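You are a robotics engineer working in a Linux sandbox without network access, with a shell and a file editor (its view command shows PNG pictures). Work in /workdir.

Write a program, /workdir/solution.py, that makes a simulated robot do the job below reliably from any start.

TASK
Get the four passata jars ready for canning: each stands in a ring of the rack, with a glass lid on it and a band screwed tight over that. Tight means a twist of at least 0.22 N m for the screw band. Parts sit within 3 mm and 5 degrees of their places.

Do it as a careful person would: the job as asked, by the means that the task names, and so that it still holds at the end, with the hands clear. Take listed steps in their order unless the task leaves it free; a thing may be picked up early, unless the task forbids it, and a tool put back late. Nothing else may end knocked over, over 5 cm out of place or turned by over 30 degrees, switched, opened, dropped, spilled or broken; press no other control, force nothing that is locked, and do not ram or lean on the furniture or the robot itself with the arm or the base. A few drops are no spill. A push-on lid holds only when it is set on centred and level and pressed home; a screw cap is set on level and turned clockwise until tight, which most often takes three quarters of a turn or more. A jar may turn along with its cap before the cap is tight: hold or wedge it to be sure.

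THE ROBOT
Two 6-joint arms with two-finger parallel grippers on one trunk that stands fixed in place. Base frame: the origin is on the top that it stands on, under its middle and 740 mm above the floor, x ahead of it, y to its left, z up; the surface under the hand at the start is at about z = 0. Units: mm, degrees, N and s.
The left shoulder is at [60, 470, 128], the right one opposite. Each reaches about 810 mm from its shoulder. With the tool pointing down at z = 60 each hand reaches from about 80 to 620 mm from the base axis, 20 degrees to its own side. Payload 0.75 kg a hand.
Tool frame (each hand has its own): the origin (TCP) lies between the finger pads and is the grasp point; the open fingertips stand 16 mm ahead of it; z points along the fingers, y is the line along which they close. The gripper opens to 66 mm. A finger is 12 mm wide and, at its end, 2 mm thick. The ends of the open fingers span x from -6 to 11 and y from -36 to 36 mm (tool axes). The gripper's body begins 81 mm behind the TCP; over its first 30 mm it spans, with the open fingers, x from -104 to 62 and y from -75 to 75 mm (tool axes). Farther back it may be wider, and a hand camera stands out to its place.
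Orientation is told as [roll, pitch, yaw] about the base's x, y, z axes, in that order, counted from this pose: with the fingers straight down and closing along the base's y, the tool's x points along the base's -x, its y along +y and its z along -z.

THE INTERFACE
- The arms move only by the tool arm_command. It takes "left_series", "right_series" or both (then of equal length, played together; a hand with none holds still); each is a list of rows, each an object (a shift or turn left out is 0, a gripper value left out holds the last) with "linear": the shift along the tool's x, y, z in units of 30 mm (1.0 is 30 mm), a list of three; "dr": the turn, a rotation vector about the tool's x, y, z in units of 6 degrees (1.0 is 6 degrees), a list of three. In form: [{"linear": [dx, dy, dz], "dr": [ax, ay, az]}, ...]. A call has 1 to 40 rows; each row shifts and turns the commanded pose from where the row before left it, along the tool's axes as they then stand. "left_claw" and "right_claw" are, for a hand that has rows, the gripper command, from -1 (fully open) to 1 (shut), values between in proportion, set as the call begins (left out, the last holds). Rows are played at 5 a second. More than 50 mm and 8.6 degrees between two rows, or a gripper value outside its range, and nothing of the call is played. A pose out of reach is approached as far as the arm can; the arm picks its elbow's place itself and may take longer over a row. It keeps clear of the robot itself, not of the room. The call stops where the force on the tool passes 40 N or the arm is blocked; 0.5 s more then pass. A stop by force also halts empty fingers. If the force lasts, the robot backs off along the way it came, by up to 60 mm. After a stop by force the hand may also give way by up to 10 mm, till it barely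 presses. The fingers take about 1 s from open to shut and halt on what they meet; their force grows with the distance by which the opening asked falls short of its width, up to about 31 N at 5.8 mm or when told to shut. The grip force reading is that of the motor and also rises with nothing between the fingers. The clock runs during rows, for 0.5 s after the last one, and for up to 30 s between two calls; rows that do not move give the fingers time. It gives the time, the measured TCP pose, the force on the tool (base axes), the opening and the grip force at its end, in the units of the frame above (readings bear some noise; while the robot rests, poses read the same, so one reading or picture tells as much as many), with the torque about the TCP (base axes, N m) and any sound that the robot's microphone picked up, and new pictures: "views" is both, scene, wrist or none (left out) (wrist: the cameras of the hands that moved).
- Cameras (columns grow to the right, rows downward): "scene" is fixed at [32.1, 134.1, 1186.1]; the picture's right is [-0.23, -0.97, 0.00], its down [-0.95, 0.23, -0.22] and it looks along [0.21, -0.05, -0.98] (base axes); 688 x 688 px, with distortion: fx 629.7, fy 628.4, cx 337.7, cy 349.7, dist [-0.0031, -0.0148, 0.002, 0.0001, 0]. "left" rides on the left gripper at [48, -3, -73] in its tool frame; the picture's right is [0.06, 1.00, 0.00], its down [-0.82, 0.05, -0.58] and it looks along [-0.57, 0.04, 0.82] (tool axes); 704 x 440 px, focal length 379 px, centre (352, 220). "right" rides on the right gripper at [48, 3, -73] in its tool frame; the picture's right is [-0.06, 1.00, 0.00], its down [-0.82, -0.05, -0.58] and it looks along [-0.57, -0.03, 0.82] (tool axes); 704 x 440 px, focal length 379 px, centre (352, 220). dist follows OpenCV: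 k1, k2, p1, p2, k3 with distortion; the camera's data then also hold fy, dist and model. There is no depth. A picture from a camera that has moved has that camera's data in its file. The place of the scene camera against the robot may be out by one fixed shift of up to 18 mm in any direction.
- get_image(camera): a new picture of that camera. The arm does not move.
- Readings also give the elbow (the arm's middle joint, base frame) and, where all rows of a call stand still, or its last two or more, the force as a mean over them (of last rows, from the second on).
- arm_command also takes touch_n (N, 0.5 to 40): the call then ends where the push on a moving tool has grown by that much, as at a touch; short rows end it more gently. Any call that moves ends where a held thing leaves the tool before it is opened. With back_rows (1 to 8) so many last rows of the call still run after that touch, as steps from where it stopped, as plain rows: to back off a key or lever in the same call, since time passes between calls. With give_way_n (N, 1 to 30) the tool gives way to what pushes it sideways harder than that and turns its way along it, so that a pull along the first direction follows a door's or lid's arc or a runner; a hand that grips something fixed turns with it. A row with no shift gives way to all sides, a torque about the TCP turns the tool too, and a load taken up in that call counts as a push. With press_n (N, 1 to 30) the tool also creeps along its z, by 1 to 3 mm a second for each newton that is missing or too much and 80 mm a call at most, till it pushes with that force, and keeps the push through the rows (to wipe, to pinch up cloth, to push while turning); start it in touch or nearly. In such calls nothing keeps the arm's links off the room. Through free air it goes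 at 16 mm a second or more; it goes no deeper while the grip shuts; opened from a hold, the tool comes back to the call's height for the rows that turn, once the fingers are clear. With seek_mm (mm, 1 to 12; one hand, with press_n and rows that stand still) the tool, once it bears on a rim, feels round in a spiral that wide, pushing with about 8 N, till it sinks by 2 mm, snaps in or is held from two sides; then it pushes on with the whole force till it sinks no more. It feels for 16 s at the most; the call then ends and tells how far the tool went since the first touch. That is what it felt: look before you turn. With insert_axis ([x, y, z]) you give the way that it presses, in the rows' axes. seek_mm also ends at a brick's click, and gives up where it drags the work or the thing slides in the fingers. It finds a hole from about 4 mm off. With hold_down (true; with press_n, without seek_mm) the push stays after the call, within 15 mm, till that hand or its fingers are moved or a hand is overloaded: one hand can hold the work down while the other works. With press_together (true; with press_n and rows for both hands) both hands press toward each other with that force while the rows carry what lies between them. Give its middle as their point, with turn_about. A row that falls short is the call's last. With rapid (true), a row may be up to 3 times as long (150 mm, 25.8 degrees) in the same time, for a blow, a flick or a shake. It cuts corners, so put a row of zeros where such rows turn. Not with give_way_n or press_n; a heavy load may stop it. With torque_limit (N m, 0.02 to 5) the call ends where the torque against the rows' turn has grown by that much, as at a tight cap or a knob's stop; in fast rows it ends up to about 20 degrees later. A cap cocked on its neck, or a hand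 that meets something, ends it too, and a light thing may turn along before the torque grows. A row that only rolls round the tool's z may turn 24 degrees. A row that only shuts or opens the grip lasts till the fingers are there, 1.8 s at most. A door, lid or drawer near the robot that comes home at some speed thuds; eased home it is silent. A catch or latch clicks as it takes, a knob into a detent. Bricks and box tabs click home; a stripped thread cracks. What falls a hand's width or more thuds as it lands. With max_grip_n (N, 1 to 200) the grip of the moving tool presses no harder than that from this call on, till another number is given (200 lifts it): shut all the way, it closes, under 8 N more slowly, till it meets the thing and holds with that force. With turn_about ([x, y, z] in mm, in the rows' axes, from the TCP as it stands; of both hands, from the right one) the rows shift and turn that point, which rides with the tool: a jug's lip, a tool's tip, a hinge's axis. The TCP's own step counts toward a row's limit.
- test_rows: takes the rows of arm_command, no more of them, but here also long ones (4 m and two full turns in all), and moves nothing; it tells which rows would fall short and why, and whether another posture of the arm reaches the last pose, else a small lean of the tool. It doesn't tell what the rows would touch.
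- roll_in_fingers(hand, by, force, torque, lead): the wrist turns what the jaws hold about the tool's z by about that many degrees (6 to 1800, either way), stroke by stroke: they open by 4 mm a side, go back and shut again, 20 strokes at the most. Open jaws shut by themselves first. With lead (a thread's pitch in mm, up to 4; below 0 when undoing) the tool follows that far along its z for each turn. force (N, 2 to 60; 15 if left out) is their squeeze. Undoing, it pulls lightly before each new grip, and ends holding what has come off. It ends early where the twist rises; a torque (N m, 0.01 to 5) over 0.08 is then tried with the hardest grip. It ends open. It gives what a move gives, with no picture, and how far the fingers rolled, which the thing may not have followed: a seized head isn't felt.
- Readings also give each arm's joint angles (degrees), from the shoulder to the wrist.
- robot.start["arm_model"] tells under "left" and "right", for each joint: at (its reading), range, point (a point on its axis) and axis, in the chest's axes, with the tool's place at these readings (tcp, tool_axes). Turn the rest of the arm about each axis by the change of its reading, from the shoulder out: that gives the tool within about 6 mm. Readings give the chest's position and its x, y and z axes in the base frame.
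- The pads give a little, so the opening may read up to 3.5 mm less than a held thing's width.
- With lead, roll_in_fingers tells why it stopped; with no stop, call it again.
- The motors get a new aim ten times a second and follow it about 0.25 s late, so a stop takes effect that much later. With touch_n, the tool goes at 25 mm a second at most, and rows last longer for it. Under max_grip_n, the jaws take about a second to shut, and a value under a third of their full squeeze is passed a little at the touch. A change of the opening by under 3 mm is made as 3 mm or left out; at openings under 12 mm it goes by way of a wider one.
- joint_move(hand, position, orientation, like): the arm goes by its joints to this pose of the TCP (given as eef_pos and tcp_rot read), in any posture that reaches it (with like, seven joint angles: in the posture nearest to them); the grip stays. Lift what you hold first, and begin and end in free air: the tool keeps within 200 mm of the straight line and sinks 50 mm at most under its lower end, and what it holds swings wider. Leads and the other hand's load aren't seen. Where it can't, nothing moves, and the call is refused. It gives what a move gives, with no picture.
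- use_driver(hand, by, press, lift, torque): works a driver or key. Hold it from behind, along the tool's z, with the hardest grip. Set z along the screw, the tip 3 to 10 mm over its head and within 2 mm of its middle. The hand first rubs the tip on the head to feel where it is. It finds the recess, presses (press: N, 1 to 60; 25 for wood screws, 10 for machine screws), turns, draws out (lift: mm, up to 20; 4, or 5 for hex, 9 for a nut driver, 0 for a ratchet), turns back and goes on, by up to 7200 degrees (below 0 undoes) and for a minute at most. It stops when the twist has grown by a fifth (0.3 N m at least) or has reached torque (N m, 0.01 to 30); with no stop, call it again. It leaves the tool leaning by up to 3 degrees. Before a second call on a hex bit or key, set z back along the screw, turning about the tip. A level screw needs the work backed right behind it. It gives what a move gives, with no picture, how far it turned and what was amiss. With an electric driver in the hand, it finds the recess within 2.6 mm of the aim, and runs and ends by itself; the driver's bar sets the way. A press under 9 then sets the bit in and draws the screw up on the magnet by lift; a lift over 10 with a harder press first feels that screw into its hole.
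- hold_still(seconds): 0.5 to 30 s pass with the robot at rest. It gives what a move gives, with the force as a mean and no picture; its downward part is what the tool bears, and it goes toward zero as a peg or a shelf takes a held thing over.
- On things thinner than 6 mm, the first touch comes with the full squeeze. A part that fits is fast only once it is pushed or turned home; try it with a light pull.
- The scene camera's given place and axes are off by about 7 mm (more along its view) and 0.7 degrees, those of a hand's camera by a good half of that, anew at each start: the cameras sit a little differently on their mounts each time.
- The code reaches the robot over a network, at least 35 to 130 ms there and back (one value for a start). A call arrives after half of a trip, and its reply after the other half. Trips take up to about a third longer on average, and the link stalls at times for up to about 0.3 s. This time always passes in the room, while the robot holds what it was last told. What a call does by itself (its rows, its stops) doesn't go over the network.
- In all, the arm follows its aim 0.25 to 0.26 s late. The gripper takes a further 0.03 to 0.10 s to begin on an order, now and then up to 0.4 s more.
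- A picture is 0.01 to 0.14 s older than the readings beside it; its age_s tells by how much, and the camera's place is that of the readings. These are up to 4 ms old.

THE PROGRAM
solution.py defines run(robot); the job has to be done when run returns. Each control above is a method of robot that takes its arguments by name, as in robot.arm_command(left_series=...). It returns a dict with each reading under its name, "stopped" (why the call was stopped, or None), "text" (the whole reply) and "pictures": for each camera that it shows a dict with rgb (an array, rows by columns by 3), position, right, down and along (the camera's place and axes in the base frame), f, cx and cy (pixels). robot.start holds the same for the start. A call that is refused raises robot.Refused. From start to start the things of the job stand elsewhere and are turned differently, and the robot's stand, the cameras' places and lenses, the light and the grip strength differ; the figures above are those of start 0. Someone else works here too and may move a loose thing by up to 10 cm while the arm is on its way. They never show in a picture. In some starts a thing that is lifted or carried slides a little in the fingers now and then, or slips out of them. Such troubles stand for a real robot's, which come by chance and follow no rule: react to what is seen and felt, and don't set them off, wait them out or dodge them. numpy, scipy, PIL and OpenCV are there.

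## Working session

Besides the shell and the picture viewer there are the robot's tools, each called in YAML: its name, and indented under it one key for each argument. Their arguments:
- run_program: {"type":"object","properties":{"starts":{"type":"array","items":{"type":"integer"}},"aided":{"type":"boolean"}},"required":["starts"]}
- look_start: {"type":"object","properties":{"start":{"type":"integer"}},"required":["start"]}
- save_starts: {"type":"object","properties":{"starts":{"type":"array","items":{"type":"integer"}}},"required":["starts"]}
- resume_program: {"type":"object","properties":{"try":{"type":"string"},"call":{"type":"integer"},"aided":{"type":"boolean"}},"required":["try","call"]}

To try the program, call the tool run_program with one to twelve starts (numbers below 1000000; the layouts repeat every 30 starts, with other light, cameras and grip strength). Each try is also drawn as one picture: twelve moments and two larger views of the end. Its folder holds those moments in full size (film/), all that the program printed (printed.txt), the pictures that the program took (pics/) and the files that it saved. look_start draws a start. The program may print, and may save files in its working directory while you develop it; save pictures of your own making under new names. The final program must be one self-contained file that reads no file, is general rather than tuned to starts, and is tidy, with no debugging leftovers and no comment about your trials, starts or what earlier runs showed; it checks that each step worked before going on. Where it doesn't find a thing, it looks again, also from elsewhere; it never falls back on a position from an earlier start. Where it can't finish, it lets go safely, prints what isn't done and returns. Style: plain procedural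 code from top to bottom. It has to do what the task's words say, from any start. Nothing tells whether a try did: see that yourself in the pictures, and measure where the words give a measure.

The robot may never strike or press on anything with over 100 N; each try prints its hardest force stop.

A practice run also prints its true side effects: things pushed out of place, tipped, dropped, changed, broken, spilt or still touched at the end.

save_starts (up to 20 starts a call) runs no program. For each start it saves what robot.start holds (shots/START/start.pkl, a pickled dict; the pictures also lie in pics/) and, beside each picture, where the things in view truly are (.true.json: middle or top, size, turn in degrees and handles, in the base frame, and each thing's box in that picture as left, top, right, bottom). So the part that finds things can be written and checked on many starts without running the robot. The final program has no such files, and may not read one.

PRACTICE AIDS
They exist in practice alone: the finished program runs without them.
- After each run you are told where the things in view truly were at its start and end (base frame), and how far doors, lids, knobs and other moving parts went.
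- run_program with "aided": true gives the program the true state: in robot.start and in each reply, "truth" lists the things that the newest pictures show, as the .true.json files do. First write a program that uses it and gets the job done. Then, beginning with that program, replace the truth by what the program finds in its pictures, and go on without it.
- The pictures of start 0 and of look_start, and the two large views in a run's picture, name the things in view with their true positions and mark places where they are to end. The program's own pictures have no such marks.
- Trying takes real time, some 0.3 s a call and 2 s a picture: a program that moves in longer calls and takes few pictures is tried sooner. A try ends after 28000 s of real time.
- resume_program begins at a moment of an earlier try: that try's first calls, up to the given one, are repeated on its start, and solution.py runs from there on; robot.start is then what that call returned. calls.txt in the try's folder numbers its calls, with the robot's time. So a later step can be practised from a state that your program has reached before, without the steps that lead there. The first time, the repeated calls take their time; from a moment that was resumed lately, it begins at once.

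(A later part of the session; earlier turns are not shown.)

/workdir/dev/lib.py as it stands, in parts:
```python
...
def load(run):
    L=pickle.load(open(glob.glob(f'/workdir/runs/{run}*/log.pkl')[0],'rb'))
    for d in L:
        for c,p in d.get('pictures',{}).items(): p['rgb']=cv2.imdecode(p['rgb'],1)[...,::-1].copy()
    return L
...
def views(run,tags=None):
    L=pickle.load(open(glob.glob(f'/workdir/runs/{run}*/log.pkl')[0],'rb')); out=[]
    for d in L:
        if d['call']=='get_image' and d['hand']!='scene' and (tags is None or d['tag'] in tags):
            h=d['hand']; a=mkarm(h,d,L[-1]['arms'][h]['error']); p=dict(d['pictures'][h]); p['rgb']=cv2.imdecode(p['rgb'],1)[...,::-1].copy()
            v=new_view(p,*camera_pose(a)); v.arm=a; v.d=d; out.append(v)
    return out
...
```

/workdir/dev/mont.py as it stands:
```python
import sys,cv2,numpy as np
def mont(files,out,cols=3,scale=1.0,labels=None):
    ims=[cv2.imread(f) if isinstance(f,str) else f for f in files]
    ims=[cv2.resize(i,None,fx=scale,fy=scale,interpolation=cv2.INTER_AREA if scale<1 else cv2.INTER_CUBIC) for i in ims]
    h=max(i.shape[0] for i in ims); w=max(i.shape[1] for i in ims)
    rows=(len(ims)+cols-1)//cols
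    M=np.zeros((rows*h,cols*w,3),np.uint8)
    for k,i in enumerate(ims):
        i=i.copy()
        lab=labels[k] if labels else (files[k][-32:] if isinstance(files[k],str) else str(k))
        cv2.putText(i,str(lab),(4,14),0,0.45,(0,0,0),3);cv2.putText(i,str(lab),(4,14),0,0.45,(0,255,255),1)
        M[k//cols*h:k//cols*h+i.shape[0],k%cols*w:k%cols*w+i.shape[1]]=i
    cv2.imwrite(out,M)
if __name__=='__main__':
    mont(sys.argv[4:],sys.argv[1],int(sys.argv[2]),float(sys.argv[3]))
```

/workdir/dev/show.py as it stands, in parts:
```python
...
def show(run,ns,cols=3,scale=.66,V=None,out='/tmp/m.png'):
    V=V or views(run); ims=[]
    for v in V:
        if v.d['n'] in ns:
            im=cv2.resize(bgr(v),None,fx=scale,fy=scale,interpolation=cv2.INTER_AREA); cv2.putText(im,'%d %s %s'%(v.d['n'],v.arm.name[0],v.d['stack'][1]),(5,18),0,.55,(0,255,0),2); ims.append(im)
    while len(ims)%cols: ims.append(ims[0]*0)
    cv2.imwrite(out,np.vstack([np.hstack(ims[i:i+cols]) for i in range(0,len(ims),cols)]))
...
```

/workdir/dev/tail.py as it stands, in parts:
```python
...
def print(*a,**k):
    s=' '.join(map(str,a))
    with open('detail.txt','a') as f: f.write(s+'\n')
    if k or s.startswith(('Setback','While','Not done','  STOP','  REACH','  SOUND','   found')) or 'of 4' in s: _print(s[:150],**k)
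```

```bash
cd /workdir; cat src/p8*.py src/p9*.py
```

```text
# ---------------------------------------------------------------- the job

STROKE = 280 * DEG
TIGHT_TWIST = 0.33
SEATED = {'lid': LID_ON, 'band': BAND_ON}


def turning_axes(arm, top):
    """The hand upright, wound back for a whole clockwise stroke."""
    return hand_axes(arm, top, -STROKE / 2)


def screwing_arm(arms, table, jar, spot):
    """The arm that can screw a band down on a jar at this spot, or None."""
    arm, top = min(arms, key=lambda arm: length(arm.shoulder - spot)), at_height(spot, BAND_DOWN)
    turns = [hand_axes(arm, top, roll) for roll in np.linspace(-STROKE / 2, STROKE / 2, 15)]
    swept = np.vstack([top + hand_outline(66) @ R.T for R in turns])
    fits = all(reaches(arm, top + z * UP, turns[0]) for z in (0, 65)) and clearance(swept, obstacles(table, jar)) > 14
    return arm if fits else None


def plan_meeting(arms, table, jar, spot):
    """Where a jar from this spot can hang in one hand while the other takes its body from the side, or None."""
    upper = min(arms, key=lambda arm: length(arm.shoulder - spot))
    holder, columns = arms[upper is arms[0]], obstacles(table, jar)
    for height in range(45, 190, 20):
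        for draw in (0, 0.1, 0.2):
            top = at_height(spot + draw * (upper.shoulder - spot), BAND_DOWN + height)
            foot = np.vstack([at_height(p, height) + circle(PART_RADIUS, 8) for p in (top, (top + spot) / 2)])
            if not reaches(upper, top, turning_axes(upper, top)) or clearance(foot, columns) < 18:
                continue
            for swing in np.array([0, 12, -12, 24, -24]) * DEG:
                R = hand_axes(holder, top, swing, 95 * DEG)
                path = [joints_for(holder, top + R @ [0, 0, -back] - 61 * UP, R) for back in (150, 100, 50, 0)]
                if all(q is not None and q[4] < -25 * DEG and q[2] > 35 * DEG for q in path) \
                        and path_clearance(holder, path, columns) > 22:
                    return SimpleNamespace(upper=upper, holder=holder, top=top, axes=R, waiting=path[0])
    return None


def loose_plan(arms, table, jar, spot, kind):
    """The best plan for bringing a loose lid or band onto a jar at this spot, or None."""
    top = at_height(spot, SEATED[kind])
    loose = [part for part in table.parts if part.kind == kind and part.stage == 'loose']
    plans = (plan_carry(arms, table, part, top, 70, jar) for part in sorted(loose, key=lambda p: length(p.place - top)))
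    return next((plan for plan in plans if plan), None)


def workable(arms, table, jar, spot):
    """Whether all that is left to do to a jar can be done with it standing at this spot."""
    wanted = {'open': ('lid', 'band'), 'placed': ('lid', 'band'), 'lidded': ('band',)}.get(jar.stage, ())
    return screwing_arm(arms, table, jar, spot) and plan_meeting(arms, table, jar, spot) \
        and all(loose_plan(arms, table, jar, spot, kind) for kind in wanted)


def bring_to_station(arms, table, jar):
    """Carries a jar to a free spot between the arms, if possible one from which it may wander a little."""
    spots, room = free_spots(table, jar)
    reach = np.sort([length((spots - arm.shoulder)[:, :2]) for arm in arms], axis=0)
    cost = reach[1] + 2 * np.maximum(reach[0] - 490, 0) - 2 * np.minimum(room, 45)
    for play_round in (circle(9, 4), np.zeros((1, 3))):
        for spot in spots[np.argsort(cost)][:150]:
            plan = all(workable(arms, table, jar, spot + off) for off in play_round) \
                and plan_carry(arms, table, jar, at_height(spot, jar.height), 65)
            if plan:
                take(arms, table, plan)
                put_on_table(plan.arm, table, spot, plan.put)
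                jar.stage = 'placed' if jar.stage == 'open' else jar.stage
                return
    raise Trouble('there is no spot to work on a jar')


def sight_jar(arm, table, jar, R):
    """Measures a jar past what the hand holds, from side after side until one picture is clear."""
    fits = []
    for view in look_past(arm, table, at_height(jar.place, SEATED[arm.held.part.kind]), R):
        fits += filter(None, [measure(view, jar)])
        if fits and fits[-1].share > 0.8:
            break
    if not fits:
        raise Trouble('a jar is not where it was', jar)
    jar.place = max(fits, key=lambda fit: fit.share).top


def lay_on(arm, table, jar, R):
    """Brings the held lid or band down onto a jar. Where it catches on the rim, it is tried a little aside."""
    kind, aside = arm.held.part.kind, np.zeros(3)
    for attempt in range(5):
        sight_jar(arm, table, jar, R)
        if kind == 'lid' and head_on(arm.lens, arm.held.top, arm.held.axis):
            raise Trouble('a lid has tipped in the fingers')
        over, leaning = lower(arm, jar.place + (SEATED[kind] - jar.height) * UP + aside, R, 14 if kind == 'lid' else 22)
        tips_on_rim = (arm.held.top - [2, 0, 16]) @ arm.held.axis - (LID_ON - HEIGHTS['jar']) if kind == 'lid' else 0
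        if length(leaning) > 4.5 * DEG:
            aside += leaning / length(leaning) * (1.2 if kind == 'lid' else -1.2)
        elif not -3.5 < over < max(5, tips_on_rim + 2):
            aside += R[:, 1] * 1.2 * (attempt + 1) * (-1) ** attempt
        else:
            return
        lift(arm, 45)
    raise Trouble('a %s does not go on its jar' % kind, jar)


def sits_well(fit, jar, kind):
    """Whether a measured lid or band lies level on this jar, and as low as it should."""
    return length((fit.top - jar.place)[:2]) < 15 and -4 < fit.top[2] - SEATED[kind] < 3 and length(fit.axis[:2]) < 4 * DEG


def put_on(arms, table, jar, kind):
    """Lays a lid or a band on a jar and checks how it sits. One that lies there askew is laid on anew."""
    plan = loose_plan(arms, table, jar, jar.place, kind)
    if plan is None:
        raise Trouble('no %s can be brought to a jar' % kind)
    arm, part = plan.arm, plan.part
    if not sits_well(approach(arms, arm, table, part, plan.take), jar, kind):
        grip(arm, part, hold_for(part), plan.take)
        lift(arm, 25)
        lay_on(arm, table, jar, plan.put)
        let_go(arm)
        if not sits_well(approach(arms, arm, table, part, plan.put), jar, kind):
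            raise Trouble('a %s sits askew' % kind)
    table.parts = [p for p in table.parts if p is not part]
    jar.kind, jar.place, jar.height = kind, part.place, SEATED[kind]
    jar.stage = 'lidded' if kind == 'lid' else 'banded'


def turned_path(arm, angle, sink=0.0):
    """Turns the tool clockwise about the upright axis of what it holds."""
    P, R = tool_pose(arm)
    top = P + R @ arm.held.top
    turns = [(about_z(-t * angle), t * sink) for t in np.linspace(0, 1, int(abs(angle) / (8 * DEG)) + 2)[1:]]
    path = [joints_for(arm, top + turn @ (P - top) - down * UP, turn @ R) for turn, down in turns]
    if any(q is None for q in path):
        raise Trouble('the %s wrist cannot turn further' % arm.name)
    return path


def screw_down(arms, table, jar):
    """Turns the band in whole strokes until it has sunk onto the lid, or the jar only turns along."""
    arm = screwing_arm(arms, table, jar, jar.place)
    for stroke in range(5):
        R = turning_axes(arm, jar.place)
        approach(arms, arm, table, jar, R)
        jar.height = np.clip(jar.place[2], BAND_DOWN, BAND_ON)
        if stroke >= 3 and jar.height < BAND_DOWN + 2:
            break
        grip(arm, jar, HOLDS['band'], R)
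        arm.load = -8.0
        move(arm, [arm.q])
        move(arm, turned_path(arm, STROKE, 1.5))
        let_go(arm)
    jar.stage = 'screwed'


def twist_tight(arm):
    """Turns on in small steps until the two wrists feel enough twist twice, or plenty once. Returns whether they did."""
    goal, twists = arm.q.copy(), [0.0]
    while goal[5] < 150 * DEG and arm.gap > HOLDS['band'].narrowest + 1:
        goal[5] += (1.5 if twists[-1] > 0.16 else 4) * DEG
        if not follow(arm, [goal]):
            break
        twists.append(arm.twist)
        if sorted(twists)[-2] > TIGHT_TWIST or twists[-1] > 1.4 * TIGHT_TWIST:
            return True
    return False


def raised_hand_pose(arm):
    """The resting pose with the wrist bent upwards, from which the hand is brought in level."""
    return resting_pose(arm) * [1, 1, 1, 1, 0, 1] + [0, 0, 0, 0, -30 * DEG, 0]


def round_hand(arm, table):
    """The obstacles, with a column round this arm's hand."""
    return np.vstack([obstacles(table), (*tool_pose(arm)[0][:2], 120, 600)])


def withdraw_holder(holder, upper, table):
    """Opens the level hand, draws it back from the jar and returns it to its resting pose."""
    set_fingers(holder, 66)
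    P, R = tool_pose(holder)
    back = 150 - (tool_pose(upper)[0] - P) @ R[:, 2]
    if back > 10:
        move(holder, line_path(holder, P - back * R[:, 2], R, 20))
    travel(holder, raised_hand_pose(holder), round_hand(upper, table))
    swing_to(holder, resting_pose(holder))


def hold_body(holder):
    set_fingers(holder, 0)
    if not HOLDS['body'].narrowest < holder.gap < HOLDS['body'].widest:
        raise Trouble('the holding hand does not have its jar')


def tighten(arms, table, jar):
    """One hand lifts the jar by its band, the other holds its body, and the band is twisted tight."""
    meeting = plan_meeting(arms, table, jar, jar.place)
    upper, holder, R = meeting.upper, meeting.holder, turning_axes(meeting.upper, jar.place)
    approach(arms, upper, table, jar, R)
    grip(upper, jar, HOLDS['band'], R)
    spot = jar.place
    lift(upper, meeting.top[2] - spot[2])
    settle(upper, *held_pose(upper, meeting.top, R))
    swing_to(holder, raised_hand_pose(holder))
    travel(holder, meeting.waiting, round_hand(upper, table))
    set_fingers(upper, 0)
    check_hold(upper, hand_view(upper))
    P, hanging = tool_pose(upper)
    body = P + hanging @ (upper.held.top - 61 * upper.held.axis)
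    step_to(holder, body - 50 * meeting.axes[:, 2], meeting.axes, 20)
    settle(holder, body - 4 * meeting.axes[:, 2], meeting.axes)
    for attempt in range(4):
        hold_body(holder)
        if attempt:
            let_go(upper)
            go_to(upper, table, look_point(jar.place, R), R)
            look_at(upper, jar)
            grip(upper, jar, HOLDS['band'], R)
            lift(upper, 0)
        if twist_tight(upper):
            break
    else:
        raise Trouble('a band does not get tight')
    jar.stage, jar.height = 'tight', BAND_DOWN
    move(upper, [upper.q])
    withdraw_holder(holder, upper, table)
    move(upper, line_path(upper, tool_pose(upper)[0] + at_height(spot - meeting.top, 0)))
    lower(upper, at_height(spot, BAND_DOWN), tool_pose(upper)[1], 24)
    let_go(upper)
    jar.place[2] = jar.height


# ---------------------------------------------------------------- filling the rack

def ring_top(table, ring):
    return at_height(table.rack + about_z(table.yaw) @ RING_PLACES[ring], PLATE_TOP + BAND_DOWN)


def racked_jars(table):
    return [part for part in table.parts if part.stage == 'racked']


def stands_in_ring(view, table, jar):
    """Whether a picture from afar shows that a jar is still in its ring."""
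    jar.place = ring_top(table, jar.ring)
    fit = fit_part(view, 'band', jar.place, level_shifts(5))
    return fit.share > 0.5 and length(fit.top - jar.place) < 10


def rack_evidence(view, table):
    """1 where the holes in a picture lie as expected, -1 where it speaks against the rack's place, else 0."""
    dots = hole_centres(view, table.rack) - table.rack
    index = dots[length(dots) < RACK_RADIUS] @ about_z(table.yaw)[:, :2] / HOLE_PITCH
    fitting = np.sum(length(wrapped(index - 0.5, 1)) * HOLE_PITCH < 3)
    if fitting >= max(4, 0.6 * len(index)):
        return 1
    rim = project(view, at_height(table.rack, PLATE_TOP) + circle(RACK_RADIUS - 12, 60)[None])
    return -1 if len(index) - fitting >= 5 or sample(table_likeness(colours(view)), rim).sum() > 8 else 0


def follow_rack(view, table):
    """Keeps the rack's place up to date, since it may be pushed. Returns whether the picture shows where it is."""
    for near in [table.rack] + rack_candidates(view):
        seen = see_rack(view, near, table.yaw)
        if seen is not None:
            axes, rack = view.axes @ seen.axes, at_height(view.position + view.axes @ seen.middle, 0)
            turn = wrapped(np.arctan2(axes[1, 0], axes[0, 0]) - table.yaw, np.pi / 2)
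            if length(rack - table.rack) + 65 * abs(turn) > 3:
                table.rack, table.yaw = rack, table.yaw + turn
            return True
    return rack_evidence(view, table) > 0


def check_rack(arms, table):
    """Looks at the rack and the jars in it again. A jar that is not in its ring has to be put back."""
    arm, other = sorted(arms, key=lambda arm: length(arm.shoulder - table.rack))
    park(other, table)
    unseen = racked_jars(table)
    full = len(unseen) == 4
    for view in views_of(arm, table, table.rack + 15 * len(unseen) * UP, 6):
        if follow_rack(view, table) or full:
            unseen = [jar for jar in unseen if not stands_in_ring(view, table, jar)]
            if not unseen:
                return
    for jar in unseen:
        jar.stage, jar.ring = 'tight', None
    raise Trouble('the rack or a jar in it is not where it was', *unseen)


def stand_in_ring(arms, table, jar):
    """Carries a closed jar into the free ring that is hardest to reach."""
    def reach(ring):
        return min(length(ring_top(table, ring) - arm.shoulder) for arm in arms)

    check_rack(arms, table)
    free = sorted(set(range(4)) - {part.ring for part in table.parts}, key=reach, reverse=True)
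    plans = ((ring, plan_carry(arms, table, jar, ring_top(table, ring), 120)) for ring in free)
    ring, plan = next(((ring, plan) for ring, plan in plans if plan), (None, None))
    if plan is None:
        raise Trouble('no free ring can be reached')
    arm = plan.arm
    take(arms, table, plan)
    top = ring_top(table, ring)
    go_to(arm, table, *held_pose(arm, top + 120 * UP, plan.put))
    if rack_evidence(hand_view(arm), table) < 0:
        raise Trouble('the rack is not where it was')
    for aside in [np.zeros(3), *circle(3, 5)]:
        over, leaning = lower(arm, top + aside, plan.put, 42)
        if abs(over) < 4 and length(leaning) < 6 * DEG:
            break
    else:
        raise Trouble('a jar does not go into its ring')
    let_go(arm)
    approach(arms, arm, table, jar, plan.put)
    if length((jar.place - top)[:2]) > 3 or abs(jar.place - top)[2] > 3.5:
        raise Trouble('a jar does not stand in its ring')
    jar.stage, jar.ring = 'racked', ring


# ---------------------------------------------------------------- after a step that went wrong

SWIVEL_FORCE = 7.0


def put_back(arm, table):
    """Stands what a hand carries on a roomy spot nearby."""
    held = arm.held
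    spots, room = free_spots(table, held.part)
    cost = length(spots - at_height(held.part.place, 0)) - 4 * np.minimum(room, 60)
    for least_room in (20, 4):
        for spot in spots[np.argsort(cost)]:
            put = stance(arm, held.hold, at_height(spot, held.part.height), -np.arcsin(held.axis[0]), obstacles(table), 65, True)
            if put and put.room > least_room:
                put_on_table(arm, table, spot, put.axes)
                return
    raise Trouble('there is no spot to put a %s down' % held.part.kind)


def empty_hand(arm, table, lost):
    """Lets go of what a hand holds, safely. A part that has slipped out of it is added to the lost ones."""
    held = arm.held
    set_fingers(arm, 66 if held is None else 0)
    if held is not None and arm.gap < held.width - 8:
        held.part.place, held.part.lifted = at_height(tool_pose(arm)[0], held.part.height), False
        lost.append(held.part)
        arm.held, arm.load = None, 0.0
        set_fingers(arm, 66)
    elif held is not None and held.part.lifted:
        put_back(arm, table)
    elif held is not None:
        let_go(arm)


def set_down_here(arm):
    """Lowers what a hand holds straight down until it bears on something, and lets go."""
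    P = tool_pose(arm)[0]
    for z in np.arange(P[2], 0, -6):
        if not follow(arm, line_path(arm, at_height(P, z), speed=4)) or tool_pose(arm)[0][2] > z + 7:
            break
    let_go(arm)


def tipping_way(jar):
    """Where the middle of a lying jar's band goes as the jar is tipped up: its foot first slides, then stays."""
    under, angles = HOLDS['band'].under, np.arange(0, 91, 3) * DEG
    up = (BAND_DOWN - under) * np.sin(angles) + PART_RADIUS * np.cos(angles)
    out = (BAND_DOWN - under) * np.cos(angles) - PART_RADIUS * np.sin(angles)
    return at_height(jar.place, 0) + np.outer(up, UP) + np.outer(np.minimum(out - 45, 0) - under, jar.lying)


def tipping_poses(jar, lean, turn):
    """The turn of a hand across a lying jar, and its places: for a look, then for tipping the jar up."""
    R = about_z(np.arctan2(jar.lying[1], jar.lying[0]) + turn) @ about_y(-lean) @ FINGERS_DOWN
    return R, np.vstack([jar.place - 50 * jar.lying + R @ [20, 0, -100], tipping_way(jar) - R @ [1, 0, HOLDS['band'].ahead]])


def plan_tipping(arms, table, jar):
    """The arm, and the lean and turn of its hand, that can tip a lying jar up."""
    for lean in LEANS:
        for arm in arms:
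            for turn in (np.pi, 0):
                R, points = tipping_poses(jar, lean, turn)
                hull = np.vstack([P + hand_outline(66) @ R.T for P in points])
                if all(reaches(arm, P, R) for P in points) and clearance(hull, obstacles(table, jar)) > 2:
                    return arm, lean, turn
    raise Trouble('a fallen jar cannot be reached')


def stand_up(arms, table, jar):
    """Tips a fallen jar up on its foot, pinching its band so lightly that it swivels between the fingers."""
    arm, lean, turn = plan_tipping(arms, table, jar)
    park(arms[arm is arms[0]], table)
    R, points = tipping_poses(jar, lean, turn)
    go_to(arm, table, points[0], R)
    fit = fit_lying([hand_view(arm)], jar.place)
    if fit.score < 0.5 or fit.axis @ jar.lying < 0.9:
        raise Trouble('a fallen jar is not where it was', jar)
    jar.place, jar.lying = fit.top, fit.axis
    R, points = tipping_poses(jar, lean, turn)
    step_to(arm, points[1] - 55 * R[:, 2], R)
    settle(arm, points[1], R)
    set_fingers(arm, 0, SWIVEL_FORCE)
    if not HOLDS['band'].narrowest < arm.gap < HOLDS['band'].widest:
        let_go(arm)
        raise Trouble('the fingers missed a fallen jar', jar)
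    way = [joints_for(arm, P, R) for P in points[2:]]
    if any(q is None for q in way) or not follow(arm, way):
        let_go(arm)
        raise Trouble('a fallen jar did not come up', jar)
    set_fingers(arm, 0)
    jar.place, jar.lying = at_height(tipping_way(jar)[-1], BAND_DOWN), None
    note_hold(arm, jar, HOLDS['band'], UP)
    check_hold(arm, hand_view(arm))
    if length((R @ arm.held.axis)[:2]) > 6 * DEG:
        lift(arm, 10)
        lower(arm, jar.place, R, 14)
    let_go(arm)
    approach(arms, arm, table, jar, R)


def recover(arms, table, lost):
    """Brings both hands back to rest, empty, and looks for the lost parts. Returns whether that worked."""
    for attempt in range(6):
        try:
            for arm, other in (arms, arms[::-1]):
                if arm.q[4] < 0:
                    withdraw_holder(arm, other, table)
            for arm in sorted(arms, key=lambda arm: arm.held is not None):
                if attempt >= 4 and arm.held is not None:
                    set_down_here(arm)
                empty_hand(arm, table, lost)
                park(arm, table)
            while lost:
                find_again(arms, table, lost[-1])
                lost.pop()
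            return True
        except (Trouble, arms[0].robot.Refused) as trouble:
            print('While clearing the hands:', trouble.args[0])
    return False


# ---------------------------------------------------------------- the whole job

NEEDS = {'open': 'has no lid', 'placed': 'has no lid', 'lidded': 'has no band', 'banded': 'has a loose band',
         'screwed': 'has a band that is not tight', 'tight': 'is closed but not in the rack'}


def next_jar(table):
    """The jar to go on with: one that is begun, else the nearest to the middle; troublesome ones last."""
    jars = [part for part in table.parts if part.stage in NEEDS and part.setbacks < 6]
    return min(jars, key=lambda jar: (jar.setbacks // 3, jar.stage == 'open', length(jar.place[:2] - (150, 0))),
               default=None)


def advance(arms, table, jar):
    """Does the next step for a jar."""
    if jar.lying is not None:
        stand_up(arms, table, jar)
    elif jar.stage == 'tight':
        stand_in_ring(arms, table, jar)
    elif jar.stage == 'open' or not workable(arms, table, jar, jar.place):
        bring_to_station(arms, table, jar)
    elif jar.stage in ('placed', 'lidded'):
        put_on(arms, table, jar, 'lid' if jar.stage == 'placed' else 'band')
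    elif jar.stage == 'banded':
        screw_down(arms, table, jar)
    else:
        tighten(arms, table, jar)


def work(arms, table):
    """Does every step that can be done with the known parts, and ends with a look at the rack."""
    while (jar := next_jar(table)) is not None:
        jar.setbacks += 1
        advance(arms, table, jar)
        jar.setbacks -= 1
    check_rack(arms, table)


def report(table):
    print('%d of 4 jars stand closed in the rack.' % len(racked_jars(table)))
    for part in table.parts:
        if part.stage in NEEDS:
            print('Not done: a jar', NEEDS[part.stage] if part.lying is None else 'lies on its side')
    for kind, count in missing_parts(table).items():
        if count > 0:
            print('Not done: %d of the %ss could not be found' % (count, kind))


def run(robot):
    arms = [new_arm(robot, name) for name in ('left', 'right')]
    table = SimpleNamespace(surveys=0, parts=[], backdrop=[], taken=[], rack=None, yaw=0.0)
    lost = []
    for _ in range(40):
        if not recover(arms, table, lost):
            break
        try:
            if table.surveys == 0:
                calibrate(arms, table)
            if next_jar(table) is None and len(racked_jars(table)) < 4:
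                if table.surveys == 3:
                    break
                survey(arms, table)
            work(arms, table)
            if len(racked_jars(table)) == 4:
                break
        except (Trouble, robot.Refused) as trouble:
            print('Setback:', trouble.args[0])
            lost = list(trouble.args[1:])
    recover(arms, table, [])
    report(table)
```

```bash
cd /workdir; cat dev/pr.sh dev/build.sh dev/tail.py dev/show.py dev/replay.py dev/resume.py; cat /tmp/mk.sh; ls runs | tail -14; ls dev
```

```text
#!/bin/bash
cat runs/$1*/detail.txt | sed -E 's/ \(the readings are.*//; s/; the commanded pose.*//; s/'"'"'play'"'"', '"'"'follow'"'"', '"'"'follow'"'"', //; s/ \| lid [^|]*//' | cut -c1-${2:-150}
#!/bin/bash
# build.sh            -> clean solution;  build.sh dev < tail -> with harness and tail
cd /workdir; cat src/p*.py > solution.py
if [ "$1" = dev ]; then cat dev/harness.py - >> solution.py; fi
python3 -m py_compile solution.py
def wrapf(name,after=None,before=None):
    f=globals()[name]
    def g(*a,**k):
        if before: before(*a,**k)
        r=f(*a,**k)
        if after: after(r,*a,**k)
        return r
    globals()[name]=g
def fm(x): return np.round(x,1).tolist()
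def _m(r,v,p):
    note(kind=p.kind,place=p.place.copy())
    if r is None or r.share<0.85 or length(r.axis[:2])>2*DEG: print('   measure',DEV.n-1,p.kind,p.stage,fm(p.place),r and (fm(r.axis[:2]/DEG),float(round(r.share,2))))
wrapf('measure',_m)
def _h0(a,v): DEV.h=(a.held.top,a.held.axis)
def _h(r,a,v):
    note(htop=a.held.top,haxis=a.held.axis)
    if a.held.top is DEV.h[0]: print('   hold unsure',DEV.n-1,a.held.part.kind)
    elif length(a.held.top-DEV.h[0])>2.5 or length(a.held.axis-DEV.h[1])>3*DEG: print('   hold',DEV.n-1,a.held.part.kind,fm(a.held.top-DEV.h[0]),'%.1f'%((a.held.axis-DEV.h[1])[0]/DEG))
wrapf('check_hold',_h,_h0)
def _l(r,a,top,R,rise):
    P,R=tool_pose(a); print('   lower',DEV.n-1,a.held.part.kind,'over %.1f lean %.1f'%(r[0],length(r[1])/DEG),'off',fm((R.T@(P+R@a.held.top-top))[:2]),'Fz',DEV.last[a.name+'_contact_force'][2])
wrapf('lower',_l)
wrapf('lift',lambda r,a,by:by==25 and print('   take',a.name[0],a.held.part.kind,'lean %.0f'%(-a.held.axis[0]/DEG),'gap',a.gap))
wrapf('follow_rack',lambda r,v,t:r or print('   rack unseen',DEV.n-1))
wrapf('find_again',lambda r,arms,t,p:print('   found again',p.kind,fm(p.place),p.lying is not None and 'lying',any(q is p for q in t.parts),'t',DEV.time,tstr(truth_near(p.place))),lambda *a:setattr(DEV,'tag','find'))
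wrapf('calibrate',None,lambda *a:setattr(DEV,'tag','cal'))
wrapf('stand_up',lambda r,a,t,jar:print('   found standing',fm(jar.place),tstr(truth_near(jar.place))))
wrapf('survey',lambda r,a,table:print('t',DEV.time,*['%s%.1f'%(p.kind[0],p.score) for p in table.parts],len(table.backdrop)),lambda *a:setattr(DEV,'tag','survey'))
wrapf('advance',lambda r,a,t,jar:print('t',DEV.time,'call',DEV.n,jar.stage,fm(jar.place)),lambda a,t,jar:setattr(DEV,'tag',jar.stage))
_tt=twist_tight
def twist_tight(arm):
    n=len(LOG); r=_tt(arm); print('   twist',r,[(d['right_ft_torque'][2],d['left_ft_torque'][2]) for d in LOG[n:]][-5:],len(LOG)-n,arm.gap); return r
run=guarded(run)
_print=print
def print(*a,**k):
    s=' '.join(map(str,a))
    with open('detail.txt','a') as f: f.write(s+'\n')
    if k or s.startswith(('Setback','While','Not done','  STOP','  REACH','  SOUND','   found')) or 'of 4' in s: _print(s[:150],**k)
import sys; sys.path.insert(0,'/workdir/dev')
from lib import *
def show(run,ns,cols=3,scale=.66,V=None,out='/tmp/m.png'):
    V=V or views(run); ims=[]
    for v in V:
        if v.d['n'] in ns:
            im=cv2.resize(bgr(v),None,fx=scale,fy=scale,interpolation=cv2.INTER_AREA); cv2.putText(im,'%d %s %s'%(v.d['n'],v.arm.name[0],v.d['stack'][1]),(5,18),0,.55,(0,255,0),2); ims.append(im)
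    while len(ims)%cols: ims.append(ims[0]*0)
    cv2.imwrite(out,np.vstack([np.hstack(ims[i:i+cols]) for i in range(0,len(ims),cols)]))
def calls(run,a,b):
    L=pickle.load(open(glob.glob(f'/workdir/runs/{run}*/log.pkl')[0],'rb'))
    for d in L[a:b]:
        h=d['hand']; A=mkarm(h,d); P=tool_pose(A,d.get('q'))[0]
        st=[s for s in d['stack'] if s not in('play','follow','move','g','run','<module>','advance','<genexpr>','hand_view')][:3]
        print(d['n'],h[0],'PIC' if d['call']=='get_image' else '',*st,P.round(1),'' if 'goal' not in d else 'miss%s'%(P-tool_pose(A,d['goal'])[0]).round(1),'' if d['call']=='get_image' else 'F%s g%s'%(d[h+'_contact_force'],d[h+'_finger_gap']))
if __name__=='__main__':
    if sys.argv[2]=='c': calls(sys.argv[1],int(sys.argv[3]),int(sys.argv[4]))
    else: show(sys.argv[1],[int(x) for x in sys.argv[2:]])
# replays a logged run offline up to a call and pickles the program's state
import sys,glob,pickle,cv2,os
from types import SimpleNamespace
run,stop=sys.argv[1],int(sys.argv[2])
folder=glob.glob(f'/workdir/runs/{run}*')[0]
L=pickle.load(open(folder+'/log.pkl','rb'))
G={}; exec(open(folder+'/solution.py').read().split('# ================= dev harness')[0],G)
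def reply(n):
    d=dict(L[n]); d['pictures']={c:dict(p,rgb=cv2.imdecode(p['rgb'],1)[...,::-1].copy()) for c,p in d['pictures'].items()}; return d
class Done(BaseException): pass
class Fake:
    Refused=type('Refused',(Exception,),{})
    def __init__(s): s.start=reply(0); s.n=0
    def __getattr__(s,name):
        def call(**kw):
            s.n+=1
            if s.n>stop:
                f=sys._getframe()
                while f.f_code.co_name!='run': f=f.f_back
                arms=f.f_locals['arms']
                for a in arms: a.robot=None
                pickle.dump((arms,f.f_locals['table']),open(f'/workdir/dev/state_{run}_{stop}.pkl','wb')); raise Done
            assert L[s.n]['call']==name,(s.n,name,L[s.n]['call'])
            return reply(s.n)
        return call
try: G['run'](Fake())
except Done: print('saved')
def restore(robot,name):
    arms,table=pickle.load(open('/workdir/dev/state_%s.pkl'%name,'rb'))
    for a in arms:
        a.robot=robot; take_readings(a,robot.start); a.command=None; ARMS.append(a)
        if a.held is not None: a.held.gripped=a.held.top
    for p in table.parts: p.lying=getattr(p,'lying',None)
    return arms,table
mk () 
{ 
    ( cat dev/resume.py;
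    cat <<E
SWIVEL_FORCE=$1
def run(robot):
    arms,table=restore(robot,'021_start45_352')
    recover(arms,table,[])
    jar=next(p for p in table.parts if p.lying is not None)
    global check_hold
    c0=check_hold
    def check_hold(arm,view):
        c0(arm,view); print('hold',arm.held.top,arm.held.axis,DEV.last[arm.name+'_finger_force'],tstr(truth_near(tool_pose(arm)[0],70,('jar',))))
    stand_up(arms,table,jar); print(jar.place,tstr(truth_near(jar.place)))
run=guarded(run)
E
 ) | dev/build.sh dev
}
023_start45
024_start45
025_start30
025_start31
025_start32
025_start33
025_start34
025_start35
025_start36
025_start38
025_start40
025_start41
025_start43
025_start44
base0.py
bias.py
build.sh
bundle.py
bundle2.py
cal1.pkl
cal1.py
cal2.py
cal3.py
cal4.py
calib.pkl
cover.py
crop2.py
crops.py
data.py
edges.py
edit.py
final.py
g1.py
grid.py
harness.py
hull.npy
hull.py
lay.py
lib.py
mk.sh
mont.py
mot0.py
mover.py
off4.py
parts.pkl
plan.py
polar.py
pr.sh
replay.py
res.py
resume.py
settle.py
show.py
state_021_start45_1172.pkl
state_021_start45_352.pkl
t1.py
t2.py
t3.py
t4.py
t5.py
t6.py
t7.py
t8.py
t9.py
tail.py
util.py
why.py
```

```bash
cd /workdir; dev/pr.sh 025_start30 200 | head -70; head -20 runs/025_start30/printed.txt; ls runs/025_start30
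```

```text
t 246.3 j4.5 j4.0 j2.4 j2.0 l8.6 l7.2 l6.3 l5.7 b5.2 b4.7 b4.4 b4.2 105
   take l jar lean -0 gap 46.8
   lower 127 jar over -0.3 lean 0.4 off [-0.9, -0.2] Fz -0.8
t 296.5 call 131 placed [175.0, -5.9, 95.0]
   take l lid lean -0 gap 44.6
   lower 149 lid over 2.0 lean 0.9 off [-0.7, -0.3] Fz 7.3
t 335.5 call 155 lidded [175.1, -7.0, 104.2]
   take r band lean 0 gap 52.4
   measure 165 lid lidded [175.7, -6.8, 104.2] ([-0.1, 0.1], 0.8)
   lower 177 band over -0.1 lean 0.3 off [-0.1, 0.1] Fz 1.2
t 391.7 call 183 banded [175.9, -6.9, 109.4]
t 505.4 call 223 screwed [172.2, -7.3, 103.4]
   twist True [(0.05, -0.04), (0.03, -0.06), (0.15, -0.2), (0.35, -0.35), (0.51, -0.4)] 6 51.8
   lower 264 band over -0.1 lean 0.6 off [1.5, -0.2] Fz 0.4
t 595.4 call 268 tight [173.6, -6.7, 103.0]
   take l band lean 0 gap 53.0
   lower 294 band over -0.2 lean 0.4 off [-1.0, 0.0] Fz -1.1
t 654.6 call 300 racked [398.5, 87.8, 109.4]
   take l jar lean 0 gap 45.6
  STOP t 672.5 call 308 ['move', 'travel', 'go_to'] stopped in row 7 (left hand): the held thing left the tool
Setback: the left arm was stopped: stopped in row 7 (left hand): the held thing left the tool
   found again jar [249.0, 297.0, 95.0] False True t 825.9 jar [263, 299, 27] y-22 t91 [-9, 63]
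   measure 392 jar open [249.0, 297.0, 95.0] None
Setback: a jar is not where it was
   found again jar [246.0, 300.0, 95.0] False True t 1136.2 jar [263, 299, 27] y-22 t91 [-9, 63]
   measure 539 jar open [246.0, 300.0, 95.0] None
Setback: a jar is not where it was
   found again jar [246.0, 300.0, 95.0] False True t 1349.3 jar [263, 299, 27] y-22 t91 [-9, 63]
   take l jar lean 0 gap 46.8
   lower 644 jar over -0.3 lean 0.2 off [-1.8, -0.2] Fz 6.0
t 1399.3 call 648 placed [160.2, -6.8, 95.0]
   take r lid lean 0 gap 44.6
   lower 668 lid over 1.0 lean 0.3 off [-1.4, -0.1] Fz 5.6
t 1446.8 call 674 lidded [160.8, -4.7, 104.0]
   take r band lean 0 gap 52.1
   measure 683 lid lidded [160.9, -4.4, 104.1] ([-0.0, 0.0], 0.8)
   lower 695 band over -0.0 lean 0.2 off [-1.2, -0.1] Fz 3.6
t 1488.5 call 701 banded [160.2, -4.7, 109.2]
t 1602.9 call 742 screwed [158.1, -9.1, 103.6]
   twist False [(0.17, -0.21), (0.18, -0.22), (0.17, -0.22), (-0.01, 0.01), (0.22, -0.16)] 15 50.5
   twist True [(0.2, -0.19), (0.06, -0.08), (0.05, -0.08), (0.14, -0.14), (0.37, -0.35)] 6 51.8
   hold 802 band [-3.7, -0.1, 1.5] 1.4
   lower 809 band over -0.3 lean 0.9 off [0.1, 0.6] Fz 1.1
t 1732.3 call 813 tight [158.5, -9.3, 103.0]
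   take l band lean 0 gap 53.0
   lower 841 band over 0.1 lean 0.5 off [-2.5, -0.3] Fz 4.4
t 1794.4 call 847 racked [306.3, 89.8, 109.4]
   take l jar lean 0 gap 46.8
   lower 868 jar over -0.3 lean 0.6 off [-2.9, 0.1] Fz 1.0
t 1843.2 call 872 placed [160.7, -7.8, 95.0]
   take r lid lean 0 gap 44.0
   lower 891 lid over 1.1 lean 0.5 off [-1.6, -0.1] Fz 9.5
t 1890.6 call 897 lidded [162.3, -5.4, 104.2]
   take r band lean -0 gap 52.4
   measure 906 lid lidded [161.8, -5.7, 104.1] ([0.1, 0.3], 0.82)
   lower 916 band over 0.3 lean 0.3 off [0.1, -0.1] Fz 2.7
t 1932.0 call 922 banded [161.7, -6.3, 109.3]
t 2048.3 call 965 screwed [157.8, -8.0, 103.7]
   twist True [(-0.03, -0.01), (0.18, -0.11), (0.31, -0.27), (0.27, -0.18), (0.46, -0.49)] 5 51.8
   lower 1003 band over -0.5 lean 1.1 off [1.1, -0.1] Fz -0.5
t 2133.9 call 1007 tight [158.7, -7.1, 103.0]
   take l band lean -0 gap 53.3
   lower 1034 band over -0.2 lean 0.3 off [-1.0, 0.6] Fz 2.7
t 2198.2 call 1040 racked [401.6, 178.8, 110.1]
   measure 1041 jar open [246.0, 300.0, 95.0] None
Setback: a jar is not where it was
   found again jar [246.0, 294.0, 95.0] False True t 2399.8 jar [263, 299, 27] y-22 t91 [-9, 63]
   measure 1127 jar open [246.0, 294.0, 95.0] None
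Setback: a jar is not where it was
   found again jar [249.0, 306.0, 95.0] False True t 2610.7 jar [263, 299, 27] y-22 t91 [-9, 63]
  STOP t 672.5 call 308 ['play', 'follow', 'follow', 'move', 'travel', 'go_to'] stopped in row 7 (left hand): the held thing left the tool; the comman
Setback: the left arm was stopped: stopped in row 7 (left hand): the held thing left the tool; the commanded pose is now the measured one
   found again jar [249.0, 297.0, 95.0] False True t 825.9 jar [263, 299, 27] y-22 t91 [-9, 63]
Setback: a jar is not where it was
   found again jar [246.0, 300.0, 95.0] False True t 1136.2 jar [263, 299, 27] y-22 t91 [-9, 63]
Setback: a jar is not where it was
   found again jar [246.0, 300.0, 95.0] False True t 1349.3 jar [263, 299, 27] y-22 t91 [-9, 63]
Setback: a jar is not where it was
   found again jar [246.0, 294.0, 95.0] False True t 2399.8 jar [263, 299, 27] y-22 t91 [-9, 63]
Setback: a jar is not where it was
   found again jar [249.0, 306.0, 95.0] False True t 2610.7 jar [263, 299, 27] y-22 t91 [-9, 63]
Setback: a jar is not where it was
   found again jar [249.0, 306.0, 95.0] False True t 2805.3 jar [263, 299, 27] y-22 t91 [-9, 63]
Setback: a jar is not where it was
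   found again jar [249.0, 306.0, 95.0] False True t 3107.3 jar [263, 299, 27] y-22 t91 [-9, 63]
Setback: a jar is not where it was
   found again jar [249.0, 309.0, 95.0] False True t 3302.0 jar [263, 299, 27] y-22 t91 [-9, 63]
Setback: a jar is not where it was
   found again jar [249.0, 306.0, 95.0] False True t 3495.8 jar [263, 299, 27] y-22 t91 [-9, 63]
Setback: a jar is not where it was
calls.txt
detail.txt
film
film.png
log.pkl
pics
printed.txt
solution.py
```

```bash
cd /workdir; python3 dev/show.py 025_start30 c 300 335
```

```text
300 l  travel go_to approach [316.9 365.2 150.1] miss[-1.5 -0.   5.1] F[-0.2, -0.5, -0.2] g66.0
301 l PIC look_at approach take [316.9 365.2 150.1]  
302 l  step_to grip take [321.9 363.5 118.4] miss[-1.9 -0.5  3.5] F[1.0, -0.4, 0.4] g66.0
303 l PIC look_at grip take [321.9 363.5 118.4]  
304 l  step_to settle grip [323.7 363.1  93.6] miss[-0.5 -0.1  1.9] F[-1.3, 0.6, -0.8] g66.0
305 l  step_to settle grip [324.7 363.3  93.1] miss[0.5 0.  1.3] F[-1.1, 0.1, -0.1] g66.0
306 l  set_fingers grip take [324.7 363.3  93.1]  F[0.7, 0.3, 0.6] g45.6
307 l  lift take bring_to_station [326.2 363.5 117. ] miss[ 0.8 -0.1 -1.3] F[0.2, 0.2, -3.9] g45.6
308 l  travel go_to look_past [327.5 362.2 222.8] miss[ 86.1 341.3  59.9] F[0.1, 0.3, -1.2] g8.1
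309 r  set_fingers empty_hand recover [ 282.  -528.1  280.9]  F[0.5, 0.9, -0.1] g65.7
310 l  set_fingers empty_hand recover [327.5 362.2 222.8]  F[0.5, -0.1, 0.1] g0.0
311 l  set_fingers empty_hand recover [327.4 362.1 223. ]  F[0.1, -0.7, 0.0] g66.0
312 l  swing_to travel park [327.4 362.2 222.9]  F[0.9, 0.2, 0.5] g66.0
313 l  travel park recover [283.5 531.8 278.6] miss[ 1.3  2.2 -1.4] F[0.2, -0.2, 0.0] g66.0
314 l  travel views_of find_again [299.9 445.2 283.3] miss[ 1.4  1.  -1.7] F[1.2, 0.9, -0.1] g66.0
315 l PIC views_of find_again recover [299.9 445.2 283.3]  
316 l  travel views_of find_again [ 91.2 365.9 313.1] miss[ 1.   0.1 -0.6] F[0.1, 0.5, -0.1] g66.0
317 l PIC views_of find_again recover [ 91.2 365.9 313.1]  
318 l  travel views_of find_again [ 91.2 365.9 313.1]  F[-1.6, 1.0, -0.7] g66.0
319 l  travel views_of find_again [310.5 199.2 286.1] miss[ 0.2 -0.2  0.3] F[0.5, -1.8, 0.3] g66.0
320 l PIC views_of find_again recover [310.5 199.2 286.1]  
321 l  travel views_of find_again [310.5 199.2 286.1]  F[-0.1, -1.3, 1.6] g66.0
322 l  travel views_of find_again [173.4 375.9 292.8] miss[0.5 0.2 0.6] F[0.3, 0.1, 0.1] g66.0
323 l PIC views_of find_again recover [173.4 375.9 292.8]  
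324 l  travel views_of find_again [188.8 460.8 280.2] miss[ 0.5  1.1 -0.5] F[-1.1, 0.8, -0.4] g66.0
325 l PIC views_of find_again recover [188.8 460.8 280.2]  
326 l  travel views_of find_again [325.5 214.1 296.5] miss[1.2 1.4 0.3] F[0.9, -0.4, -0.1] g66.0
327 l PIC views_of find_again recover [325.5 214.1 296.5]  
328 l  travel park find_again [282.8 528.4 280.9] miss[ 0.6 -1.1  0.9] F[1.3, -0.3, 0.9] g66.0
329 l  travel sweep find_again [ 58.3 670.9 331.7] miss[-1.7  0.9  1.7] F[-0.6, -0.7, -1.3] g66.0
330 l PIC sweep find_again recover [ 58.3 670.9 331.7]  
331 l  travel sweep find_again [152.7 647.3 328.9] miss[-1.1  0.7 -1.1] F[-0.8, -1.0, -1.8] g66.0
332 l PIC sweep find_again recover [152.7 647.3 328.9]  
333 l  travel sweep find_again [225.5 581.5 330.6] miss[-0.4 -0.4  0.6] F[0.0, -0.5, -1.4] g66.0
334 l PIC sweep find_again recover [225.5 581.5 330.6]  
```

```bash
cd /workdir; cat dev/lib.py dev/harness.py; ls shots | head -40; python3 - <<'E'
import json,glob
f=sorted(glob.glob('/workdir/shots/0/pics/*scene*.true.json'))[0]
d=json.load(open(f))
print(json.dumps(d)[:1800])
E
```

```text
import glob,pickle,json,sys,time
exec(''.join(open(f).read() for f in sorted(glob.glob('/workdir/src/p*.py'))))
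np.set_printoptions(precision=2,suppress=True,linewidth=170)
sys.path.insert(0,'/workdir/dev')
from mont import mont
from lay import things as true_things
def shot(s): return pickle.load(open(f'/workdir/shots/{s}/start.pkl','rb'))
def load(run):
    L=pickle.load(open(glob.glob(f'/workdir/runs/{run}*/log.pkl')[0],'rb'))
    for d in L:
        for c,p in d.get('pictures',{}).items(): p['rgb']=cv2.imdecode(p['rgb'],1)[...,::-1].copy()
    return L
def pview(p): return new_view(p,np.array(p['position'],float),picture_axes(p))
def mkarm(h,d,err=None):
    s=1 if h=='right' else -1; a=d['arms'][h]
    return SimpleNamespace(name=h,sign=s,shoulder=np.array([60.,-470*s,128]),q=a['q'],error=a['error'] if err is None else err,lens=a['lens'],lens_axes=a['lens_axes'],load=0,bias=np.zeros(6),opening=a.get('opening',66),held=None)
def views(run,tags=None):
    L=pickle.load(open(glob.glob(f'/workdir/runs/{run}*/log.pkl')[0],'rb')); out=[]
    for d in L:
        if d['call']=='get_image' and d['hand']!='scene' and (tags is None or d['tag'] in tags):
            h=d['hand']; a=mkarm(h,d,L[-1]['arms'][h]['error']); p=dict(d['pictures'][h]); p['rgb']=cv2.imdecode(p['rgb'],1)[...,::-1].copy()
            v=new_view(p,*camera_pose(a)); v.arm=a; v.d=d; out.append(v)
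    return out
def bgr(v): return v.rgb[...,::-1].astype(np.uint8).copy()
def all_truth(V):
    T=[]
    for v in V:
        for t in v.d.get('truth',[]):
            if not any(length(np.array(t['centre'])-u['centre'])<5 for u in T): T.append(t)
    return T
def rigid(A,B):
    a,b=A.mean(0),B.mean(0); H=(A-a).T@(B-b); th=np.arctan2(H[0,1]-H[1,0],H[0,0]+H[1,1]); R=about_z(th)[:2,:2]
    return R,b-R@a,th


# ================= dev harness
import pickle, time, traceback, sys
np.set_printoptions(precision=2,suppress=True,linewidth=170)
LOG=[]; ARMS=[]; DEV=SimpleNamespace(tag='',truth=[],time=0,last=None,n=0)
def note(**kw): LOG[-1].update(kw)
class Spy:
    def __init__(s,robot): s._r=robot; s.start=robot.start; s.Refused=robot.Refused; s._keep('start',{},robot.start)
    def _keep(s,name,kw,r):
        d={k:v for k,v in r.items() if k!='pictures'}
        d['pictures']={c:{a:(cv2.imencode('.png',b[...,::-1])[1] if a=='rgb' else b) for a,b in p.items()} for c,p in (r.get('pictures') or {}).items()}
        f=sys._getframe(2); st=[]
        while f and len(st)<9: st.append(f.f_code.co_name); f=f.f_back
        d.update(call=name,n=DEV.n,kw={k:v for k,v in kw.items() if 'series' not in k},hand=kw.get('hand') or kw.get('camera') or ('left' if 'left_series' in kw else 'right'),tag=DEV.tag,stack=st,
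                 arms={a.name:dict(q=a.q.copy(),error=a.error.copy(),lens=a.lens,lens_axes=a.lens_axes,bias=a.bias.copy(),load=a.load,held=a.held and a.held.part.kind,opening=a.opening) for a in ARMS})
        LOG.append(d); DEV.n+=1
        if r.get('truth'): DEV.truth=r['truth']
        if 'time' in r: DEV.time=r['time']
        if name!='get_image': DEV.last=r
        if r.get('stopped'): print('  STOP t',DEV.time,'call',DEV.n-1,st[:6],r['stopped'][:160])
        if 'out of reach' in r.get('text',''): print('  REACH t',DEV.time,'call',DEV.n-1,st[2:7],[l[-110:] for l in r['text'].split('\n') if 'out of reach' in l])
        snd=[l for l in r.get('text','').split('\n') if 'sound' in l.lower() or 'microphone' in l.lower()]
        if snd: print('  SOUND t',DEV.time,snd)
    def __getattr__(s,name):
        def call(**kw):
            r=getattr(s._r,name)(**kw); s._keep(name,kw,r); return r
        return call
_new_arm=new_arm
def new_arm(robot,name):
    a=_new_arm(robot,name); ARMS.append(a); return a
_follow=follow
def follow(arm,path,**o):
    q0=arm.q.copy(); ok=_follow(arm,path,**o)
    prev=np.array([q0]+list(path)); d=np.diff(prev,axis=0); lead=np.zeros(6)
    for x in d: lead=np.where(abs(x)>1e-4,np.clip(x/5e-4,-1,1),lead)
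    note(goal=path[-1],q=arm.q.copy(),lead=lead,dq=path[-1]-q0,tau=joint_loads(arm,path[-1])); return ok
def guarded(fn):
    def run(robot):
        try: fn(Spy(robot))
        except BaseException: traceback.print_exc(file=sys.stdout)
        finally: pickle.dump(LOG,open('log.pkl','wb'))
    return run
def truth_near(p,r=45,kinds=('jar','lid','band')):
    return [t for t in DEV.truth if any(k in t['name'] for k in kinds) and length(np.array(t['centre'][:2])-p[:2])<r]
def tstr(T): return ' | '.join('%s %s y%d t%d %s'%(t['name'].split()[-1],[int(v) for v in t['centre']],t['yaw'],t['tilt'],[int(v) for v in t['foot_top_z']]) for t in T)
0
1
10
11
12
13
14
15
16
17
18
19
2
20
21
22
23
24
25
26
27
28
29
3
4
5
6
7
8
9
{"time_s": 0.0, "things": [{"name": "canning rack", "centre": [361.0, 135.0, 31.0], "size": [212.0, 204.0, 63.0], "yaw": 178.0, "tilt": 0, "foot_top_z": [0.0, 63.0], "box": [247, 260, 353, 374]}, {"name": "passata jar", "centre": [86.0, 275.0, 48.0], "size": [56.0, 56.0, 95.0], "yaw": 53.0, "tilt": 0, "foot_top_z": [0.0, 95.0], "box": [239, 464, 275, 497]}, {"name": "glass lid", "centre": [170.0, 164.0, 8.0], "size": [46.0, 46.0, 16.0], "yaw": 170.0, "tilt": 0, "foot_top_z": [0.0, 16.0], "box": [297, 409, 321, 434]}, {"name": "passata jar", "centre": [267.0, 479.0, 48.0], "size": [56.0, 56.0, 95.0], "yaw": 45.0, "tilt": 0, "foot_top_z": [0.0, 95.0], "box": [126, 392, 148, 422]}, {"name": "glass lid", "centre": [240.0, -216.0, 8.0], "size": [46.0, 46.0, 16.0], "yaw": -88.0, "tilt": 0, "foot_top_z": [0.0, 16.0], "box": [481, 327, 505, 351]}, {"name": "passata jar", "centre": [332.0, 365.0, 48.0], "size": [56.0, 56.0, 95.0], "yaw": -52.0, "tilt": 0, "foot_top_z": [0.0, 95.0], "box": [162, 342, 201, 378]}, {"name": "glass lid", "centre": [509.0, -377.0, 8.0], "size":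 [46.0, 46.0, 16.0], "yaw": 156.0, "tilt": 0, "foot_top_z": [0.0, 16.0], "box": [520, 183, 543, 205]}, {"name": "passata jar", "centre": [363.0, 453.0, 48.0], "size": [56.0, 56.0, 95.0], "yaw": -83.0, "tilt": 0, "foot_top_z": [0.0, 95.0], "box": [132, 344, 153, 374]}, {"name": "glass lid", "centre": [162.0, -254.0, 8.0], "size": [46.0, 46.0, 16.0], "yaw": 100.0, "tilt": 0, "foot_top_z": [0.0, 16.0], "box": [513, 360, 537, 385]}, {"name": "screw band", "centre": [118.0, 75.0, 11.0], "size": [53.0, 53.0, 21.0], "yaw": -16.0, "tilt": 0, "foot_top_z": [0.0, 21.0], "box": [348, 423, 377, 452]}, {"name": "screw band", "centre": [391.0, -145.0, 11.0], "size": [53.0, 53.0, 21.0], "yaw": -100.0, "tilt": 0, "foot_top_z": 
```

```bash
cd /workdir; python3 dev/show.py 025_start30 315 317 320 323 325 327; grep -n "Side\|side" runs/025_start30/printed.txt | tail
```

```text
bash:  7942 Killed                     python3 dev/show.py 025_start30 315 317 320 323 325 327
```

View /tmp/m.png

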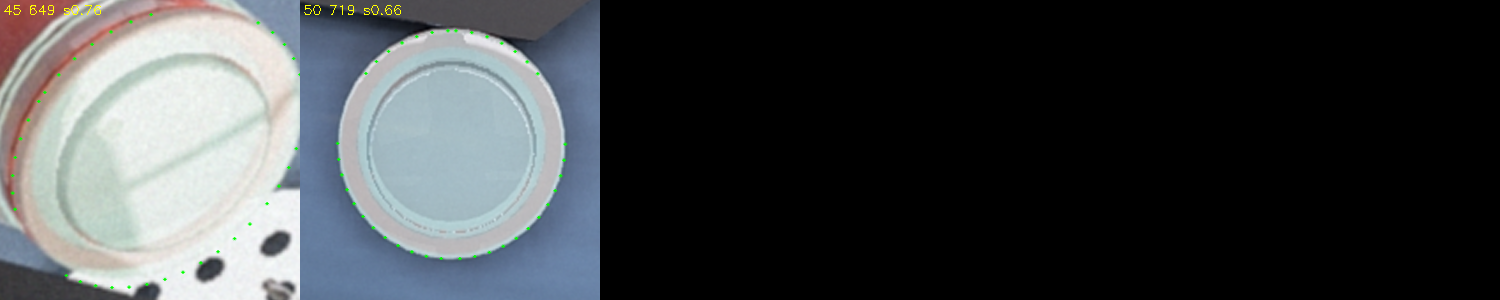

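```bash
cd /workdir; python3 - <<'E'
s=open('dev/lib.py').read()
s=s.replace("def views(run,tags=None):","def views(run,tags=None,ns=None):").replace("(tags is None or d['tag'] in tags):","(tags is None or d['tag'] in tags) and (ns is None or d['n'] in ns):")
open('dev/lib.py','w').write(s)
s=open('dev/show.py').read()
s=s.replace("V=V or views(run)","V=V or views(run,ns=ns)")
open('dev/show.py','w').write(s)
E
python3 dev/show.py 025_start30 315 317 320 323 325 327; df -h /workdir | tail -1; free -g | head -2; du -sh runs
```

```text
/dev/vda        252G  9.8G   72G  13% /
               total        used        free      shared  buff/cache   available
Mem:               3           0           3           0           0           3
6.9G	runs
```

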